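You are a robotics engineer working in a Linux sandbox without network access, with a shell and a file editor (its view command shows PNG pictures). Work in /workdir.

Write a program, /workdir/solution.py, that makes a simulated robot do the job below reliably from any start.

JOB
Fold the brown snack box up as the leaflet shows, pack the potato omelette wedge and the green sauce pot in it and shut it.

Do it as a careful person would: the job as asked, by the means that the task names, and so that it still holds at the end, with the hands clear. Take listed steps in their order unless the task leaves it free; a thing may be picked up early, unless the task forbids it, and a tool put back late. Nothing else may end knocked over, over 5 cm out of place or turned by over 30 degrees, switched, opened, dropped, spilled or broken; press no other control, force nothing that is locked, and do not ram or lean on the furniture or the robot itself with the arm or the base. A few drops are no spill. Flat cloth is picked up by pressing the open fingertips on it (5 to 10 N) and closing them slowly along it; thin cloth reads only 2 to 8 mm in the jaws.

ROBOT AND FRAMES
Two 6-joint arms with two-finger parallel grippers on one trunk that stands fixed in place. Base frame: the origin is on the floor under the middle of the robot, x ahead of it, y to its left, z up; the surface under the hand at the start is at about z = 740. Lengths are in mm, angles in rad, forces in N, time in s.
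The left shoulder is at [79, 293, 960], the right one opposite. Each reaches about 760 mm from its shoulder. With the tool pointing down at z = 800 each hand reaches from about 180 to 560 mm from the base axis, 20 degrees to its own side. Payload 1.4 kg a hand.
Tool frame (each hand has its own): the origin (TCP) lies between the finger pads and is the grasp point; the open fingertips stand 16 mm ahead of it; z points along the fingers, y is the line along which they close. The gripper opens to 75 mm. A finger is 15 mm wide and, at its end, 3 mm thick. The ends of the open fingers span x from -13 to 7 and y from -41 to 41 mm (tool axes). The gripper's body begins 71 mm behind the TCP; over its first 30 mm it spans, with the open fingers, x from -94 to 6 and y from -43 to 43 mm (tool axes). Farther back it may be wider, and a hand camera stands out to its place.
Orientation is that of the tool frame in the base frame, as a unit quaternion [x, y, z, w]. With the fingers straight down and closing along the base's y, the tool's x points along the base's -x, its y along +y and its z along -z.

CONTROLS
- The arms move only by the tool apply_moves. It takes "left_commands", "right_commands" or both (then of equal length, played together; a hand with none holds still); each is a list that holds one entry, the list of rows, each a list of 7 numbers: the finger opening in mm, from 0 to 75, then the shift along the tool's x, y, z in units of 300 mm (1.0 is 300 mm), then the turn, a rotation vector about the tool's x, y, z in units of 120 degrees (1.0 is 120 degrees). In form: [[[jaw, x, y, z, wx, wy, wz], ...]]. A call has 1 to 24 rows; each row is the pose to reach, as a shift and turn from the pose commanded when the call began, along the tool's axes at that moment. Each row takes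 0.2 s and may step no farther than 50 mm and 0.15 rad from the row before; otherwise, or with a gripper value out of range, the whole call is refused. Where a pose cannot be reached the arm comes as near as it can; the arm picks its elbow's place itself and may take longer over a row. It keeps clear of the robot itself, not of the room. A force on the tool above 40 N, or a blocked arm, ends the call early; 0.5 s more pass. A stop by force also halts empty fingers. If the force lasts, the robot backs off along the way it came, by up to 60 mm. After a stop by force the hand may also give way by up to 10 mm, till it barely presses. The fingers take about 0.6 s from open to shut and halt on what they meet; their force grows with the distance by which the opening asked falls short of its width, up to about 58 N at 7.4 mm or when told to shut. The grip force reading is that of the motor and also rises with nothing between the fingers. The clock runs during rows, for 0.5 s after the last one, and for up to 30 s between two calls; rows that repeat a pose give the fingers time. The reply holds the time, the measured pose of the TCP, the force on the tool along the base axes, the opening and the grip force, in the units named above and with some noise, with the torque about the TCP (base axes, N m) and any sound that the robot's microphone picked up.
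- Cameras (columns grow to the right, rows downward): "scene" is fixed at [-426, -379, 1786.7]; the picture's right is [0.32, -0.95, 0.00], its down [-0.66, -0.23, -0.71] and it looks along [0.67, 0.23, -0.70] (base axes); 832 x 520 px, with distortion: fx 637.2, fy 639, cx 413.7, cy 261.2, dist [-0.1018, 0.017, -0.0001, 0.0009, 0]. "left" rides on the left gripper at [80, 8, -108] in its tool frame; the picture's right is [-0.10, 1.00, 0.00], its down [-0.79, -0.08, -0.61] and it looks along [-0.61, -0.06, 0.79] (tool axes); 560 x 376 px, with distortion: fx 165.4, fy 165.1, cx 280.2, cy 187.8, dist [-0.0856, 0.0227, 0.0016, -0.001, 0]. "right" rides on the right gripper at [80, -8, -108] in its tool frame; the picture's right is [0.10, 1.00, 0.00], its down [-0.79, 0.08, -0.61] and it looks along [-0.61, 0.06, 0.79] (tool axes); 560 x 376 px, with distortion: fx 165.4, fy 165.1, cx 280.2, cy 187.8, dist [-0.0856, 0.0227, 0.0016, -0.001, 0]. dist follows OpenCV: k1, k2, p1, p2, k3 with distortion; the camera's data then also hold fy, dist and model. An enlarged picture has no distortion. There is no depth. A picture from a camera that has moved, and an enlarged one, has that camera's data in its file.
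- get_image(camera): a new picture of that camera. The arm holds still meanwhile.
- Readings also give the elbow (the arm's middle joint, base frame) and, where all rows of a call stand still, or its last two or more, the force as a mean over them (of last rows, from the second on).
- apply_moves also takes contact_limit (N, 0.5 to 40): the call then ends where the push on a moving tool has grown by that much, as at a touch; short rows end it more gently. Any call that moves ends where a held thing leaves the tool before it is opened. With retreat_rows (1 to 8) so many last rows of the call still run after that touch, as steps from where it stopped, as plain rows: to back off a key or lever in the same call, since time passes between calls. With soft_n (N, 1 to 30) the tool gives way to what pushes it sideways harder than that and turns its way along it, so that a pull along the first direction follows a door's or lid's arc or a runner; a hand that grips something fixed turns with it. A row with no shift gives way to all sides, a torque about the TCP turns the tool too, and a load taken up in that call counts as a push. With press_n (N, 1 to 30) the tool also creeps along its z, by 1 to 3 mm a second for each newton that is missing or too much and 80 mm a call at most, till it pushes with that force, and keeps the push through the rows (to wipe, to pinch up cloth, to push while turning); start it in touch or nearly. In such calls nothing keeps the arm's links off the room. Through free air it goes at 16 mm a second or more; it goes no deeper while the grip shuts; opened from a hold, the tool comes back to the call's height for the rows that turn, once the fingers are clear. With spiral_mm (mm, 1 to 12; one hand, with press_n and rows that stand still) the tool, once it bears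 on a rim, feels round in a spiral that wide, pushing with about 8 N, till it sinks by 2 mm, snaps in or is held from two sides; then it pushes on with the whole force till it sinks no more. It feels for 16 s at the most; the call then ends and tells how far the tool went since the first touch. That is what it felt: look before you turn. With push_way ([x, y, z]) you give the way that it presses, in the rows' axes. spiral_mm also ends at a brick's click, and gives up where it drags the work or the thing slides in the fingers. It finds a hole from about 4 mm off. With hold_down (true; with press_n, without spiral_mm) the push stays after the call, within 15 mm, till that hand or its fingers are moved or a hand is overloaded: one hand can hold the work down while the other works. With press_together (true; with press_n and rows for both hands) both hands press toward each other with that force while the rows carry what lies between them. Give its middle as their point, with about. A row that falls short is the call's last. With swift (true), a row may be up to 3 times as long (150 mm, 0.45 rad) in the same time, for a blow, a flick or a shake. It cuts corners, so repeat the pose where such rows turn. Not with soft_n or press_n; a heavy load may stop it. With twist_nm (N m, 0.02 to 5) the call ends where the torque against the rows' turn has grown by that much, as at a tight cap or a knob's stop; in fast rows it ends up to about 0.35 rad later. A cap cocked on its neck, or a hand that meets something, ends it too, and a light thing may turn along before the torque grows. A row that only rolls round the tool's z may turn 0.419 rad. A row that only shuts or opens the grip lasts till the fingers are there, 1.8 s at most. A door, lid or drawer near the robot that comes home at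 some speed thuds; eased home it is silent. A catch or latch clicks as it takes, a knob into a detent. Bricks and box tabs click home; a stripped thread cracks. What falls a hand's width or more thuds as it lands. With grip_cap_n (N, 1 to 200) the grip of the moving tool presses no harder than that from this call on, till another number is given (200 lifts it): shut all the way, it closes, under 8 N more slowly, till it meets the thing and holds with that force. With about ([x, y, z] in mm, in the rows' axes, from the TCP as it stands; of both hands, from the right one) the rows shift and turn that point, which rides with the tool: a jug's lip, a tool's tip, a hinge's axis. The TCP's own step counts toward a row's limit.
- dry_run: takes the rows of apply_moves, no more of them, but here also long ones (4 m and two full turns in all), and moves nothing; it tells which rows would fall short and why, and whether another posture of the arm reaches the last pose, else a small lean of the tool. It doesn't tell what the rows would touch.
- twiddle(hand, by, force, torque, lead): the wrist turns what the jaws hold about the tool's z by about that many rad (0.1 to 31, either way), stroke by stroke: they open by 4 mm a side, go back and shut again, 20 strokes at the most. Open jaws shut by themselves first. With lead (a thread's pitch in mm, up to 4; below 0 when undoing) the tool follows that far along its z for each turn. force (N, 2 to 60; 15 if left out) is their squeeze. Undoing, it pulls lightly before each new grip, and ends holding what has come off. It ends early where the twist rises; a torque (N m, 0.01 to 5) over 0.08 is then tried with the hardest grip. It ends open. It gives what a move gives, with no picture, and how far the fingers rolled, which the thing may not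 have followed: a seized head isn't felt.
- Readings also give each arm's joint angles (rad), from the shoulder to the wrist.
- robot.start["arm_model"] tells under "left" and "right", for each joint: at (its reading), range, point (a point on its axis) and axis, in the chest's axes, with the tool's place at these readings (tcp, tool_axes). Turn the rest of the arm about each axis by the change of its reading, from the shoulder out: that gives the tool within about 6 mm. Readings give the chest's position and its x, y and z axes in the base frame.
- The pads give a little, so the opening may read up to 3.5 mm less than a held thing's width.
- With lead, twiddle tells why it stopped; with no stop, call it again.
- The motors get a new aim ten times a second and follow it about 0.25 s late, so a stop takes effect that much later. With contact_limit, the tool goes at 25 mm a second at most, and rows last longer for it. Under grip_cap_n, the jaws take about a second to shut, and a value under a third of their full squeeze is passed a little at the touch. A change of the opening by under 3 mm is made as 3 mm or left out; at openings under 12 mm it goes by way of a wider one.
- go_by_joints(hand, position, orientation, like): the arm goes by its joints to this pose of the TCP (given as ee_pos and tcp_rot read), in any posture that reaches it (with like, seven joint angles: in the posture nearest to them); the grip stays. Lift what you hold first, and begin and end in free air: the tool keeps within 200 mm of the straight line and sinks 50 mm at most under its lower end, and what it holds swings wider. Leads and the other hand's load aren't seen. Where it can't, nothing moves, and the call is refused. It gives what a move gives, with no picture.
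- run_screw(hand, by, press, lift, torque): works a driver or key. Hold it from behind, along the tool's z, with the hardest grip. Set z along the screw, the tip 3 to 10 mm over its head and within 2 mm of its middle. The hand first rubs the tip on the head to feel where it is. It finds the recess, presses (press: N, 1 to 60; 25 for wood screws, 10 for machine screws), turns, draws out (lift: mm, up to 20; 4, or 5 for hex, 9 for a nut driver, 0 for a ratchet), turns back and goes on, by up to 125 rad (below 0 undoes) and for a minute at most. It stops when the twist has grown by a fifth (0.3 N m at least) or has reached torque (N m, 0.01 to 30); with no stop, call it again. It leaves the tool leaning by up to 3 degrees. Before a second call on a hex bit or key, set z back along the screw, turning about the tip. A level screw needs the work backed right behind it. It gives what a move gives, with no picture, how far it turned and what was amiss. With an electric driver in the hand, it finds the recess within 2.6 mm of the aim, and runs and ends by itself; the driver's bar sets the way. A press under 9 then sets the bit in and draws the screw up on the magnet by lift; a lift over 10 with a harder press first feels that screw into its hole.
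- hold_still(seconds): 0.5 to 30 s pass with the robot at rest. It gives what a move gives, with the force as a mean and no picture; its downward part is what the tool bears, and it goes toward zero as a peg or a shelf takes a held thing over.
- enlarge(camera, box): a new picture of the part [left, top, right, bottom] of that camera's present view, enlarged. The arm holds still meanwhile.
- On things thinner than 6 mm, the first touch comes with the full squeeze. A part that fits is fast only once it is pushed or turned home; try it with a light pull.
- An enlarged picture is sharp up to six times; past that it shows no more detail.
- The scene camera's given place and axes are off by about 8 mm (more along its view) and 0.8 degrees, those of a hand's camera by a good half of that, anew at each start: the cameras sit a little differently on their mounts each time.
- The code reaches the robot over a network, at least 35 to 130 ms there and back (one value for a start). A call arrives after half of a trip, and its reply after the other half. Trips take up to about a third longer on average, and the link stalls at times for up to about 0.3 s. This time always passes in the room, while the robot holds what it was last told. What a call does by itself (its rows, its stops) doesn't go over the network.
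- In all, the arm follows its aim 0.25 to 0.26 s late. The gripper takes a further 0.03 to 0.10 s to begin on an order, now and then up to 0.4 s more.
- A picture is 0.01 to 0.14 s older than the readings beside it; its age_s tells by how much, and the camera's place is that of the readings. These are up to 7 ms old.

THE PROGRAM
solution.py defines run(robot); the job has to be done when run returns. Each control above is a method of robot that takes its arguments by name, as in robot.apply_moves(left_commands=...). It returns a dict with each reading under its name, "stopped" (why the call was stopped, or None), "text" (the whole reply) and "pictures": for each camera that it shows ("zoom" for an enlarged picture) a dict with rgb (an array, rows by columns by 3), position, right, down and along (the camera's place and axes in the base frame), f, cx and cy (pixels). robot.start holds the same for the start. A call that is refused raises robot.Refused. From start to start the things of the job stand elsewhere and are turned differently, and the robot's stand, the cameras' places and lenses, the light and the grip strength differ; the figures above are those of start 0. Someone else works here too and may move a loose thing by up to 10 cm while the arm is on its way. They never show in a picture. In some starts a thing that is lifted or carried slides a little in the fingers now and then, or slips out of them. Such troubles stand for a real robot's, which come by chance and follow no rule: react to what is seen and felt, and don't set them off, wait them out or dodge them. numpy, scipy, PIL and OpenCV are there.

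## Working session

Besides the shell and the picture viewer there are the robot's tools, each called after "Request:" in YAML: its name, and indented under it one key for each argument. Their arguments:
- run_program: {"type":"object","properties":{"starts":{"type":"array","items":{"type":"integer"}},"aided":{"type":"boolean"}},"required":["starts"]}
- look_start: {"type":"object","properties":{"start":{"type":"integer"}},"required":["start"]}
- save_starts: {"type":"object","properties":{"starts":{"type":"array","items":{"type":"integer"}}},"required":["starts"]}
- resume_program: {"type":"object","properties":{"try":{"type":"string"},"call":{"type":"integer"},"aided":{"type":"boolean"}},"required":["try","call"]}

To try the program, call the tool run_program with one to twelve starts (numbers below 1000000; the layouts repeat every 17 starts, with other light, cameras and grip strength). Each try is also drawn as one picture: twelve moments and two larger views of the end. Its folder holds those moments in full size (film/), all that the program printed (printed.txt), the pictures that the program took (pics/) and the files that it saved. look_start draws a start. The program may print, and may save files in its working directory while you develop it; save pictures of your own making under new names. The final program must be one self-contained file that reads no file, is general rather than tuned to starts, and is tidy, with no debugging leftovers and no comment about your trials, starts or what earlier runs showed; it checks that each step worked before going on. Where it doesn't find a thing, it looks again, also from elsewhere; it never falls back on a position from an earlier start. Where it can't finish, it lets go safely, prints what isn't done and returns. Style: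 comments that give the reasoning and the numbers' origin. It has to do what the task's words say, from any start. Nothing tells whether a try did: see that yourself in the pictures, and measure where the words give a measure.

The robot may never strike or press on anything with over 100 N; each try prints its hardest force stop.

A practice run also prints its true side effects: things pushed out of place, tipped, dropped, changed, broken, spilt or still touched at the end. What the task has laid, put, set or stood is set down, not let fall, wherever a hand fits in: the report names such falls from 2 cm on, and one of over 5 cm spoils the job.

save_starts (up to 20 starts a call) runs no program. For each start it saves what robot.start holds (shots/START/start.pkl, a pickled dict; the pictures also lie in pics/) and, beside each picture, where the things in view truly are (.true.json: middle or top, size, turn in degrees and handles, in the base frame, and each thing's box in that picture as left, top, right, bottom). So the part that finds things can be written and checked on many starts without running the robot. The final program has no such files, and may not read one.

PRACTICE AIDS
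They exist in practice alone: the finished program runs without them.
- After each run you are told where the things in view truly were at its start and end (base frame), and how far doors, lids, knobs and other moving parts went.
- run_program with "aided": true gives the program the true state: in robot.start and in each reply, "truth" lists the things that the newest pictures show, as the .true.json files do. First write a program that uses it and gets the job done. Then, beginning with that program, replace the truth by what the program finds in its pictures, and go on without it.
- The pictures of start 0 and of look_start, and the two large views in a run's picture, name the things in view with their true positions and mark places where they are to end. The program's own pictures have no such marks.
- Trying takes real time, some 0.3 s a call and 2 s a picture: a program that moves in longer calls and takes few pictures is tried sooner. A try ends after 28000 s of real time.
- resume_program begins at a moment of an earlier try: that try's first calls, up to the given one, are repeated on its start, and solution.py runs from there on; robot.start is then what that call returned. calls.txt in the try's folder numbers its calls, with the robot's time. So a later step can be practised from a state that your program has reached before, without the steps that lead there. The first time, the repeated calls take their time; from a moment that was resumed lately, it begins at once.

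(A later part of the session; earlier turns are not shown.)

```bash
cd /workdir; cat dev/steps.py; echo ------; cat dev/e14.py; echo -----; cat dev/e17.py; echo -----; cat dev/e18.py; echo ----; cat dev/e19.py
```

```text
GRID=grid((0,12,24,36,46))
def level(leans=(0,15,28,40),rolls=24):
    """orientations with both fingertips at one height"""
    return np.array([axes(-UP,[math.cos(r),math.sin(r),0])@rv([0,rad(l),0]) for l in sorted({*leans,*(-l for l in leans)}) for r in np.arange(rolls)*2*np.pi/rolls])
LEVEL=level()
def lean(R): return np.degrees(np.arccos(np.clip(-R[...,2,2],-1,1)))
def shift(T,d):
    T=T.copy(); T[...,:3,3]+=d; return T
def low(R,jaw=0):
    """how far the lowest corner of the fingertips lies under their middle"""
    return 5.5*abs(R[...,2,0])+(jaw/2+1.5)*abs(R[...,2,1])
def outline(T,jaw):
    z=np.arange(0,62,2.); t=np.interp(z,[0,30,72],[2,7,23]); x0=-np.interp(z,[0,45,62],[5,45,65]); one=np.ones_like(z)
    X=np.concatenate([np.c_[x,s*(jaw/2+w),-z] for s in(1,-1) for x,w in((6*one,t),(x0,t*.6),(6*one,0*t),(x0,0*t))])
    return X@np.swapaxes(T[...,:3,:3],-1,-2)+T[...,None,:3,3]
def to_touch(T,jaw,name,F,d):
    """slide the hands T along d till the fingers just touch the panel's outer face or its edge; also how far up the finger that is"""
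    X=app(inv(F),outline(T,jaw)); d=F[:3,:3].T@d; lo,hi=BOUNDS[name]; t=-X[...,2]/d[2]; Q=X[...,:2]+t[...,None]*d[:2]
    t=np.where(((Q>lo-1)&(Q<hi+1)).all(-1),t,-99); far=t.max(-1)
    return shift(T,np.where(far>-99,far,0)[...,None]*(F[:3,:3]@d)),t.argmax(-1)%31*2.
def crease(n):
    """frame on a crease of the flat blank, x across the panel; and the panel's width"""
    _,p,d,poly=PANELS[n]; mid=np.mean(poly,0); p=mid+np.dot(p-mid,d)*np.array(d)
    return pose([*p,0],axes(UP,[*d,0])),((poly-p)@d).max()
class Folder(Planner):
    def way(s,v): return s.B[:3,:3]@np.asarray(v,float)
    def clear(s,h):
        if gap(s.arm[h].des,s.home(h))[0]>1: s.travel(h,s.home(h))
    def holds(s,spots):
        P=np.array([[x,y,CARD] for x,y in spots]); R=np.tile(LEVEL,(len(P),1,1)); P=np.repeat(P,len(LEVEL),0); P[:,2]+=low(R)
        T=s.B@poses(P,R); return np.stack([shift(T,UP*75),T],1)
    def press(s,h,T,force=14,jaw=60):
        s.travel(h,shift(T,UP*75),jaw); s.go({h:[shift(T,UP*8),shift(T,UP*4),T]+[(T,jaw,-UP*force*k) for k in(.3,.6,1)]})
    def release(s,h,up=75):
        a=s.arm[h]; s.go({h:[a.des,shift(a.des,UP*8),shift(a.des,unit(UP-a.des[:3,2])*up)]},hold=0)
    def drag(s,h,goal):
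        T=s.holds([(0,0),(0,-30),(0,30)]); T=np.concatenate([T,(goal@inv(s.B)@T)[:,1:]],1)
        i,m=s.choose(h,T[:,:2],75,cost=lean(T[:,0])*.1-4*np.minimum(s.margin(h,T[:,1:],75,B=s.B@pose(UP*999)),0),)
        s.press(h,T[i,1],14,75); F=unit(T[i,2,:3,3]-T[i,1,:3,3])*5-UP*14
        s.go({h:[(T[i,1],75,F),(T[i,2],75,F),(T[i,2],75,F),(T[i,2],75,-UP*10)]},step=12,turn=.05); s.release(h)
    def pinch_paths(s,n,top,tilt):
        C,L=crease(n); out=[]
        for y in(0,-25,25):
            for flip in(1,-1):
                R=rv([0,rad(tilt),0])@axes(-UP,[0,flip,0]); T=pose([L+3.5-37.5,y,.8],R)
                out.append([shift(T,UP*75),T]+[about([L-66,y,0],[0,-rad(k),0])@T for k in(top/2,top+3)])
        return s.B@C@np.array(out)
    def pinch(s,h,n,tilt=2.3):
        a=s.arm[h]; C,L=crease(n); C=s.B@C
        for top in(40,34,28,22):
            T=s.pinch_paths(n,top,tilt); i,m=s.choose(h,T,75,cost=np.repeat([0,1,1],2),touch=(n,))
            if m>-4: break
        T=T[i,1]; s.press(h,T,17,75); a.jaw=44; s.go({h:[(T,44,-UP*17)]},hold=4,grip_cap_n=7); w=a.opening
        T=shift(T,C[:3,0]*(C[:3,0]@(a.true()-T)[:3,3])); p=T[:3,3]-C[:3,0]*w/2
        s.go({h:[(about(p,-C[:3,1]*rad(k))@T,44,-UP*np.interp(k,[8,25],[17,12])) for k in(*range(1,9),10,12,*np.arange(top+3,13,-3)[::-1])]},hold=3); print(w,end=' '); show(s,h,s.B,'lifted'); ok=a.opening>48
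        T=a.des; a.jaw=min(a.opening+7,75); s.go({h:[(T,None,-UP*8),(T,None,-UP*3),T,shift(T,UP*6),shift(T,UP*50)]},grip_cap_n=200,hold=0)
        return ok,w
    def pair(s,h,T,jaw,cost,angs,touch,H,hjaw=50,what='',htouch=()):
        """a stroke for the hand h and a hold for the other that leave each other the most room"""
        o=s.other(h); best=None; m=s.margin(h,T,jaw,angs=angs,touch=touch,rival=None); score=np.minimum(m,15)+4*np.minimum(m,0)-cost
        mh=np.min([s.margin(o.name,H,hjaw,rival=None,touch=htouch)]+[s.margin(o.name,H[:,1:],hjaw,angs=[k],rival=None,touch=htouch) for k in angs[1:]],0); sh=np.minimum(mh,15)+4*np.minimum(mh,0)-lean(H[:,0])*.1
        J=np.argsort(-sh)[:250]; Y=spheres(o,H[J,-1],hjaw)[2]
        for i in np.argsort(-score)[:25]:
            c=apart(spheres(s.arm[h],T[i],jaw)[2][:,None],Y).min(0)
            v=score[i]+sh[J]+.5*np.minimum(c,25)+4*np.minimum(c,0); j=v.argmax()
            if best is None or v[j]>best[0]: best=v[j],i,J[j],(m[i],mh[J[j]],c[j])
        _,i,j,m=best; f=lambda T:f"z{(s.B[:3,:3].T@T[:3,2]).round(1).tolist()} x{(s.B[:3,:3].T@T[:3,0]).round(1).tolist()} p{app(inv(s.B),T[:3,3]).round()}"
        print(what,h,f(T[i,-1]),'hold',f(H[j,-1]),np.round(m),{k:round(v[0]) for k,v in s.margin(h,T[i:i+1],jaw,angs=angs,touch=touch,rival=None,parts=True).items() if v[0]<15})
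        return i,H[j,1]
    def flat_pose(s,n,y,R,k):
        C,L=crease(n); u=np.array([cosd(k),0,sind(k)]); bite=np.interp(k,[15,55,90],[8,10,15]); P=np.array([0,y,.8])+L*u-bite*(UP if k<80 else u)
        P=app(C,P)+0*R[...,0]; P[...,2]=np.maximum(P[...,2],2+low(R)); d=C[:3,:3]@([1,0,0] if k<115 else [sind(k),0,-cosd(k)])
        return s.B@to_touch(poses(P,R),0,n,frames({n:k})[n],d)[0],s.way(d)
    def sweep(s,h,W,force,parts=4):
        T,d=W[0][:2]; s.travel(h,shift(T,UP*75+d*12),0); s.go({h:[shift(T,d*12+UP*6),shift(T,d*12),T]},step=10,hold=0)
        for part in np.array_split(np.arange(len(W)),parts):
            s.go({h:[(W[i][0],W[i][2] if len(W[i])>2 else 0,-force(i/len(W))*W[i][1]) for i in part]},hold=0); show(s,h,s.B)
    def fold(s,h,n,y,spots,peak=159,wait=7):
        o=s.other(h).name; k0=s.ang[n]; d=crease(n)[0][:3,0]
        R=GRID; X=outline(poses(np.zeros(3),R),0); adv=lambda lo,hi:np.where((X[...,2]>lo-low(R)[:,None])&(X[...,2]<hi-low(R)[:,None]),-X@d,-99).max(1)
        over=adv(-1,16)-adv(-1,4); R=R[over<2.6]; over=over[over<2.6]
        K=[k0,k0,50,90,125,peak]; T=np.stack([s.flat_pose(n,y,R,k)[0] for k in K],1); T[:,0]=shift(T[:,0],UP*60+s.way(d*15))
        i,H=s.pair(h,T,0,lean(R)*.05+over*2,[{n:k} for k in K],(n,),s.holds(spots),what=n)
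        s.clear(h); s.press(o,H,16,50); K=[k0,*np.arange(peak,k0+3,-7)[::-1]]; W=[s.flat_pose(n,y,R[i],k) for k in K]
        s.sweep(h,W,lambda t:1+3*t,2); s.r.hold_still(seconds=wait)
        back=[T for (T,_),k in zip(W,K) if k>65][::-2]
        s.go({h:back+[shift(back[-1],s.way(d*8)+UP*70)]},hold=0); s.release(o); print(angs(s.o))
    def ear_pose(s,n,R,k):
        F=frames({'wall'+n[3]:88,n:k})[n]; sx=1 if n=='ear+' else -1; P=app(F,[sx*105,59.6+42,0])+0*R[...,0]; d=unit(-F[:3,2]*[1,1,0])
        T,up=to_touch(poses(P,R),0,n,F,d); return s.B@T,s.way(d),up
    def ear(s,h,n,peak=150):
        o=s.other(h).name; k0=s.ang[n]; K=[k0,k0,30,70,110,peak]; R=GRID; Q=[s.ear_pose(n,R,k) for k in K]; w='wall'+n[3]; sx=1 if n=='ear+' else -1
        T=np.stack([q[0] for q in Q],1); T[:,0]=shift(T[:,0],UP*60+Q[0][1]*12); up=np.array([q[2] for q in Q]).T
        G=np.array([rv([0,sx*rad(2),0])@axes(-UP,[0,f,0])@rv([0,rad(l),0]) for f in(1,-1) for l in(0,15,-15,28,-28,40,-40)])
        H=s.B@np.concatenate([poses(np.c_[0*G[:,0,0]+sx*81,0*G[:,0,0]+y,CARD+low(G)],G) for y in(-42,-25)]); H=np.stack([shift(H,UP*75),H],1)
        i,H=s.pair(h,T,0,lean(R)*.05+up.mean(1)*.1,[{n:k,w:88} for k in K],(n,),H,36,what=n,htouch=(w,)); print(up[i])
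        s.clear(h); s.travel(o,shift(H,UP*75-s.way([sx*5,0,0])),40); s.go({o:[shift(H,UP*20-s.way([sx*3,0,0])),shift(H,UP*4)]},hold=0)
        s.go({o:[(shift(H,UP*4),10),(H,3),(H,0,-UP*4),(H,0,-UP*10)]},hold=3); show(s,o,s.B,'grip'); s.ang[w]=88
        K=[k0,*np.arange(peak,k0+3,-10)[::-1]]; W=[s.ear_pose(n,R[i],k)[:2] for k in K]
        s.sweep(h,W,lambda t:1.5,3); s.r.hold_still(seconds=8)
        back=[T for (T,_),k in zip(W,K) if k>60][::-2]
        s.go({h:back+[shift(back[-1],UP*70)]},hold=0); s.clear(h); s.go({o:[H,(H,30),(H,30),shift(H,UP*80)]},hold=0); print(angs(s.o))
    def front_path(s,flip,side):
        """the rear fingertip leads the inner wall up, over and down"""
        f0,g0=s.ang['front'],s.ang['top']+s.ang['inner']; g1=max(g0+10,40); out=[]
        for f,g in [(f,np.interp(f,[f0,84],[g0,g1])) for f in np.linspace(f0,84,max(2,round((84-f0)/6)))]+[(np.interp(g,[55,90,135,170],[84,76,76,82]),g) for g in np.arange(g1+9,172,9)]:
            ang={'front':f,'top':min(g/4,20),'inner':g-min(g/4,20)}; F=frames(ang)['inner']; P=app(F,[0,129+np.interp(f+g,[20,100],[48,42]),0]); n=-F[:3,2]
            tilt=np.interp(f+g,[60,120,170],[48,40,0]); jaw=np.interp(P[2],[45,95],[0,52]) if g<=g1 else 52 if f+g<180 else app(F,[0,129,0])[1]+11-P[1]; jaw=0 if jaw<12 else jaw
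            R=rv([-rad(tilt),0,0])@axes(-UP,[flip,0,0])@rv([0,rad(side),0]); c=R[:,1]*np.sign(R[1,1])
            if f+g<50: n=unit([0,1,-(f+g)/50]); P[2]=max(P[2]-np.interp(f+g,[20,50],[10,0]),3+low(R))
            T=to_touch(pose(P+c*jaw/2,R),jaw,'inner',F,n)[0] if f+g<180 else pose(P+c*jaw/2+UP*low(R),R)
            out.append((T,n,jaw,ang))
        return out
    def front(s,h):
        o=s.other(h).name; alts=[s.front_path(flip,side) for flip in(1,-1) for side in(0,10,-10,20,-20)]; pick=np.linspace(0,len(alts[0])-1,8).round().astype(int)
        T=s.B@np.array([[A[k][0] for k in pick] for A in alts]); A=alts[0]
        ears=lambda k:{e:max(s.ang[e],k['front']) for e in('ear+','ear-')}
        i,H=s.pair(h,T,np.array([A[k][2] for k in pick]),np.tile([0,2,2,5,5],2),[{**A[k][3],**ears(A[k][3])} for k in pick],('front','top','inner','ear+','ear-'),s.holds([(x,y) for x in(0,-25,25) for y in(-25,-45)]),what='front')
        s.clear(h); s.press(o,H,18,50); W=[(s.B@T,s.way(n),jaw) for T,n,jaw,_ in alts[i]]
        T=W[0][0]; s.travel(h,shift(T,s.way([0,25,60])),0); s.go({h:[shift(T,s.way([0,25,6])),shift(T,s.way([0,25,0])),T]},step=10,hold=0); show(s,h,s.B,'under')
        for part in np.array_split(np.arange(len(W)),12):
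            s.go({h:[(W[i][0],W[i][2],-1*W[i][1]) for i in part]},hold=0); show(s,h,s.B)
        T=W[-1][0]; T=shift(T,s.way([0,59.5-app(inv(s.B),T[:3,3])[1],0]))
        s.go({h:[(T,12)]},hold=1); show(s,h,s.B,'closing')
        s.go({h:[(T,0)]},hold=6,grip_cap_n=25); show(s,h,s.B,'shut')
        s.release(o); s.clear(o); return T
    def lid_pose(s,R,b,l,u=90,x=0):
        F=frames({'back':b,'lid':l})['lid']; P,d=(app(F,[x,-124-u,0]),-F[:3,2]) if b+l>60 else (app(F,[x,-241,0])-UP*18,np.array([0,-1.,0]))
        P=P+0*R[...,0]; P[...,2]=np.maximum(P[...,2],3+low(R))
        T,up=to_touch(poses(P,R),0,'lid',F,d); return s.B@T,s.way(d),up
    def tip_holds(s,spots):
        P=np.array([[x,y,CARD] for x,y in spots]); R=np.tile(GRID,(len(P),1,1)); P=np.repeat(P,len(GRID),0); P[:,2]+=low(R)
        T=s.B@poses(P,R); return np.stack([shift(T,unit(UP)*30-T[:,:3,2]*75),T],1)
    def raise_paths(s,b,l):
        K=[(b,l),(b,l),(16,8),(30,13),(48,15),(70,12),(95,10)]; Q=[s.lid_pose(GRID,*k,u=np.interp(k[0],[48,95],[85,40])) for k in K]
        T=np.stack([q[0] for q in Q],1); T[:,0]=shift(T[:,0],s.way([0,-45,20])); up=np.array([q[2] for q in Q]).T
        return T,up.mean(1)*.2+lean(GRID)*.03,[{'back':b,'lid':l} for b,l in K]
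    def raise_lid(s,h):
        o=s.other(h).name; T,cost,K=s.raise_paths(8,3)
        T,cost,K=s.hook_paths({**s.ang,'back':91,'lid':11})
        i,H=s.pair(h,T,0,cost,K,('flap','lid'),s.front_grips(),30,what='raise',htouch=('front','top','inner','ear+','ear-'))
        s.clear(h); A=shift(H,UP*60); s.travel(o,A,34); s.go({o:[H,(H,0)]},hold=5,grip_cap_n=25); s.go({o:[(H,0,-UP*4)]})
        K=[{'back':b,'lid':l} for b,l in((0,0),(0,0),(6,3),(12,6),(18,9))]
        G=np.array([axes([0,1,0],[e,0,0])@rv([0,rad(l),0]) for e in(1,-1) for l in(0,15,-15,30,-30)]); G=poses([0,-241-30,.8],G)
        T=np.stack([s.B@frames({**k,'flap':s.ang['flap']-k['back']*.7})['flap']@G for k in K],1); T[:,0]=shift(T[:,0],UP*60)
        T=T[s.choose(h,T,30,np.tile([0,1,1,3,3],2),angs=K,touch=('flap','lid'),what='lift')[0]]
        s.travel(h,T[0],36); s.go({h:[T[1],(T[1],0)]},hold=6,grip_cap_n=15); show(s,h,s.B,'grip')
        s.go({h:list(T[2:])},step=15,hold=5); show(s,h,s.B,'up')
        s.go({h:[T[3],(T[3],30),(T[3],30),T[3]@pose([0,0,-50])]},hold=2,grip_cap_n=200); show(s,h,s.B,'free'); see(s)
        T,cost,K=s.raise_paths(max(s.ang['back'],5),s.ang['lid']); T=T[s.choose(h,T,0,cost,angs=K,touch=('lid','flap'),what='raise')[0]]
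        s.travel(h,shift(T[0],UP*70),0); s.go({h:[T[0],shift(T[1],s.way([0,-25,0])),T[1]]},step=12)
        s.go({h:list(T[2:-1])},step=12,hold=1); show(s,h,s.B)
        for t in(.5,.7,.85,1): s.go({h:[between(T[-2],T[-1],t)]},step=12,hold=2); show(s,h,s.B)
        s.go({h:[shift(T[-1],s.way([0,-50,20]))]},step=15); show(s,h,s.B,'off'); see(s)
        s.lean_back(h); s.go({o:[H,(H,30),(H,30),(H,30),A]},grip_cap_n=200); s.clear(o); show(s,h,s.B,'done')
    def front_grips(s):
        H=s.B@np.array([pose([x,59.5,30],axes(-UP,[f,0,0])@rv([0,rad(l),0])) for x in(-35,-10,15,35) for f in(1,-1) for l in(0,20,-20,33,-33,45,-45)])
        return np.stack([shift(H,UP*60),H],1)
    def hook_paths(s,ang):
        R=GRID[lean(GRID)<30]; X=outline(poses(np.zeros(3),R),0); back=-np.where(abs(X[...,2]-25)<4,X[...,1],99).min(1)
        K=[{**ang,'lid':l} for l in[ang['lid']]*3+[-15,-35,-52]]
        T=np.stack([s.B@poses(app(frames(k)['flap'],[0,-294.6,.8])-UP*25+np.outer(back,[0,1,0]),R) for k in K],1)
        T[:,0]=shift(T[:,0],s.way([0,12,45])); T[:,1]=shift(T[:,1],s.way([0,12,0]))
        return T,back*.2+lean(R)*.03,K
    def lean_back(s,h):
        T,cost,K=s.hook_paths(s.ang); T=T[s.choose(h,T,0,cost,angs=K,touch=('flap',),what='hook')[0]]
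        s.travel(h,T[0],0); s.go({h:list(T[1:3])},step=12); show(s,h,s.B)
        for W in T[3:]: s.go({h:[W]},step=12); show(s,h,s.B)
        s.r.hold_still(seconds=4); s.go({h:[T[4],T[3],shift(T[3],s.way([0,12,0])),shift(T[3],s.way([0,12,60]))]},step=15); show(s,h,s.B,'let go'); see(s)
    def pack(s,h,n,I,spots,width,grip):
        a=s.arm[h]; turns=np.arange(24)*15 if n=='pot' else[0,180,15,195,-15,165]; zc=22 if n=='pot' else 13
        R=np.array([axes(-UP,[cosd(t),sind(t),0])@rv([0,rad(l),0]) for t in turns for l in(0,15,-15,28,-28,36,-36,44,-44)])
        G=poses([0,0,zc]+R[:,:,2]*((zc-4-low(R))/-R[:,2,2])[:,None],R); T=I@G; jaw=min(width+24,75)
        m=np.minimum(s.margin(h,np.stack([shift(T,UP*110),T],1),jaw,touch=(n,)),15)-lean(R)*.05; J=np.argsort(-m)[:24]
        P=np.array([pose([x,y,CARD],rv([0,0,rad(t)])) for x,y in spots for t in range(0,360,15)])
        if n=='wedge':
            X=np.array([app(p,[[-47,0,0],[24,24.5,0],[24,-24.5,0],[28,0,0]]) for p in P]); P=P[((X[...,0]>-72)&(X[...,0]<8)&(X[...,1]>-52)&(X[...,1]<38)).all(1)]
        P=s.B@P; Q=(P[None]@G[J][:,None]).reshape(-1,4,4)
        i,mp=s.choose(h,np.stack([shift(Q,UP*100),Q],1),width+10,cost=-np.repeat(m[J]+4*np.minimum(m[J],0),len(P)),enough=8,touch=(n,),what=n); T,Q=T[J[i//len(P)]],Q[i]; print(m[J[i//len(P)]],app(inv(s.B),P[i%len(P)][:3,3]))
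        s.travel(h,shift(T,UP*70),jaw); s.go({h:[shift(T,UP*25),T]},step=12); s.go({h:[(T,width+8)]}); s.go({h:[(T,0)]},hold=10,grip_cap_n=grip); show(s,h,s.B,'grip')
        del s.things[n]; s.go({h:[shift(T,UP*15),shift(T,UP*110)]},step=15); show(s,h,s.B,'lifted'); w=a.opening
        s.travel(h,shift(Q,UP*100)); s.go({h:[shift(Q,UP*20)]},step=15); s.go({h:[Q,shift(Q,-UP)]},step=5,hold=2); show(s,h,s.B,'down')
        a.jaw=w+10; s.go({h:[(Q,w+10)]},hold=3,grip_cap_n=200); s.go({h:[shift(Q,UP*100)]},step=15); show(s,h,s.B,'left'); see(s); print({k:app(inv(s.B),v[0]) for k,v in s.things.items()})
    def flap_pose(s,R,l,f):
        F=frames({'back':91,'lid':l,'flap':f})['flap']; P=app(F,[0,-294.6+14,0]); P=P+UP*max(72-P[2],0)+0*R[...,0]
        return s.B@to_touch(poses(P,R),0,'flap',F,-F[:3,2])[0]
    def shut(s,h):
        o=s.other(h).name; b,l=s.ang['back'],s.ang['lid']; f=s.ang['flap']; L=[(b,l,100),(b,l,100),(91,l+3,95),(91,28,80),(91,46,65),(91,53,65),(91,60,65),(91,67,65),(91,74,65),(91,90,65)]; R=GRID; Q=[s.lid_pose(R,*k) for k in L]
        T=np.stack([q[0] for q in Q],1); T[:,0]=shift(T[:,0],Q[0][1]*25); up=np.array([q[2] for q in Q]).T; K=[{'back':b,'lid':l} for b,l,_ in L]
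        U=np.stack([s.B@poses([0,66,50]+0*R[:,0],R)]+[s.flap_pose(R,*k) for k in((46,f),(53,108),(60,116),(67,114),(74,110))],1); U=np.concatenate([shift(U[:,:1],s.way([0,15,0])+UP*40),U],1)
        j,m=s.choose(o,U,0,cost=(abs(lean(R)-36)*.1+10*(R[:,1,2]+1)),angs=K[:2]+K[4:9],touch=('flap','front','top','inner'),what='tuck',rival=None); U=U[j]
        s.clear(h); s.travel(o,U[0],0); s.go({o:[shift(U[1],s.way([0,15,0])),U[1]]},step=10)
        Y=spheres(s.arm[o],U[3],0)[2]; c=apart(spheres(s.arm[h],T[:,4:9],0)[2],Y).min(1)
        i,m=s.choose(h,T,0,cost=up.mean(1)*.4+lean(R)*.03-4*np.minimum(c-10,0),angs=K,touch=('lid','flap','back'),what='shut'); print(up[i],c[i]); T=T[i]; N=[-q[1]*.7 for q in Q]
        s.travel(h,shift(T[0],UP*50),0); s.go({h:[T[0],T[1]]},step=12)
        for k in(2,3,4): s.go({h:[(T[k],0,N[k])]},step=10); show(s,h,s.B,str(L[k]))
        s.go({o:[shift(U[1],s.way([0,18,0])),shift(U[2],s.way([0,18,0])),U[2]]},step=10); show(s,o,s.B,'tuck')
        for k in(5,6,7,8): s.go({h:[(T[k],0,N[k])],o:[U[k-2]]},step=5); show(s,h,s.B,str(L[k])); show(s,o,s.B)
        s.go({o:[U[-1]@pose([0,0,-60])]},step=15); show(s,o,s.B,'out'); s.clear(o)
        s.go({h:[(T[-1],0,N[-1])]},step=6); show(s,h,s.B,'down')
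        return T[-1]
------
def run(robot):
    g=setup(robot); g.clear('left')
    g.drag('right',pose([388,-70,740],rv([0,0,rad(-25)]))); see(g); print(angs(g.o))
    for n in('wall+','wall-','inner','flap'):
        h='right' if n!='inner' else 'left'; g.clear(g.other(h).name); tilt=2.3
        for k in range(5):
            ok,w=g.pinch(h,n,tilt); see(g); print(angs(g.o))
            if ok: break
            tilt+=.7*(w>69)-.7*(w<59)
    for n,y in(('wall+',-15),('wall-',15)):
        g.fold('right',n,y,[(x,y) for x in(0,-25,25) for y in(95,-100,-150)]); see(g)
    for n in('ear+','ear-'):
        g.clear('right'); g.ear('left',n); see(g)
    g.front('left')
-----
START=16
PRE={'wall+':90,'wall-':90,'ear+':90,'ear-':90,'front':90,'top':54,'inner':126,'flap':17,'B':pose([394,-63,740],rv([0,0,rad(-20)]))}
def run(robot):
    g=setup(robot); h='right'; a=g.arm[h]; l=g.arm['left']; l.jaw=0
    L=g.B@pose([-36,59.7,30],axes(-UP,[-1,0,0])@rv([0,rad(-33),0])); print(L[:3,2])
    if gap(l.des,L)[0]>80: g.travel('left',L)
    H=g.holds([(0,-150),(25,-150)]); i,m=g.choose(h,H,50,cost=lean(H[:,0])*.1); g.press(h,H[i,1],14,50)
    g.sync('left'); g.go({'left':[(l.des,14),(l.des,14)]},grip_cap_n=200); g.go({'left':[(L,14)]},step=8,turn=.06); g.go({'left':[(L,0)]},hold=5,grip_cap_n=25); g.release(h); see(g); show(g,'left',g.B,'moved')
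    R=np.array([rv([rad(b),0,0])@rv([0,rad(c),0])@axes(-UP,[0,f,0]) for b in(10,20,30) for c in(0,10,20,30,-10,-20) for f in(1,-1)])
    T=g.B@poses(np.array([64,58,67]),R)
    P=np.stack([shift(T,UP*40),T],1); i,m=g.choose(h,P,0,cost=lean(R)*.1,touch=('front','top','inner','ear+','ear-','wall+'),what='ridge'); T=T[i]
    g.travel(h,shift(T,UP*40),0); g.go({h:[shift(T,UP*8),shift(T,UP*3),T]}); show(g,h,g.B,'touch')
    g.go({'left':[(l.des,0)]},hold=4,grip_cap_n=4); show(g,'left',g.B,'light')
    for F in(4,8,12,16,20,24,28,32):
        g.go({h:[(T,0,-UP*F)]},hold=3); show(g,h,g.B,f'F{F}')
    g.go({h:[(T,0,-UP*20)]},hold=1); g.go({'left':[(l.des,9)]},hold=4,grip_cap_n=200); show(g,'left',g.B,'loose')
    for F in(24,28,32):
        g.go({h:[(T,0,-UP*F)]},hold=3); show(g,h,g.B,f'F{F}')
    g.go({'left':[(l.des,0)]},hold=5,grip_cap_n=25); show(g,'left',g.B,'tight')
    g.release(h,40); show(g,h,g.B,'up')
    g.go({'left':[(l.des,40),(l.des,40),(l.des,40),shift(l.des,UP*60)]},hold=4,grip_cap_n=200); show(g,'left',g.B,'off')
-----
START=16
PRE={'wall+':90,'wall-':90,'ear+':90,'ear-':90,'front':90,'top':90,'inner':90,'flap':98,'B':pose([391,-62,740],rv([0,0,rad(-20)]))}
def run(robot):
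    g=setup(robot); h='right'; a=g.arm[h]; l=g.arm['left']; t=truth(g.o); g.clear('right'); g.clear('left')
    g.raise_lid('right'); g.clear('right'); g.o=robot.get_image(camera='scene'); see(g)
    g.pack('left','pot',pose([644,100,740]),[(42,-10),(42,5)],54,8)
    I=pose([543,170,740],rv([0,0,rad(-49)]))
    g.pack('left','wedge',I@pose([10,0,0]),[(-27,-8),(-35,-8)],40,3)
    g.clear('left'); g.o=robot.get_image(camera='scene'); see(g); g.things={}
    T=g.shut('right')
    for F in(3,6,10,14): g.go({h:[(T,0,-UP*F)]},hold=3); show(g,h,g.B,f'F{F}')
    g.release(h,100); show(g,h,g.B,'up'); g.o=robot.hold_still(seconds=5); show(g,h,g.B,'later'); g.clear(h)
----
START=16; ONLY=['back','lid','flap']
PRE={'wall+':90,'wall-':90,'ear+':90,'ear-':90,'front':90,'top':90,'inner':90,'flap':90,'back':51,'lid':7,'B':pose([395,-57,740],rv([0,0,rad(-20)]))}
def run(robot):
    g=setup(robot); h='right'; a=g.arm[h]; l=g.arm['left']
    I=pose([543,170,740],rv([0,0,rad(-49)]))
    g.pack('left','wedge',I@pose([10,0,0]),[(x,y) for x in(-20,-30,-40) for y in(-20,-8,5)],40,3)
    g.clear('left'); g.o=robot.get_image(camera='scene'); see(g); g.things={}
    T=g.shut('right')
    if tang(g.o).get('lid',99)>75:
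        for F in(2,4,7): g.go({h:[(T,0,-UP*F)]},hold=3); show(g,h,g.B,f'F{F}')
    g.release(h,100); show(g,h,g.B,'up'); g.o=robot.hold_still(seconds=5); show(g,h,g.B,'later'); g.clear(h)
```

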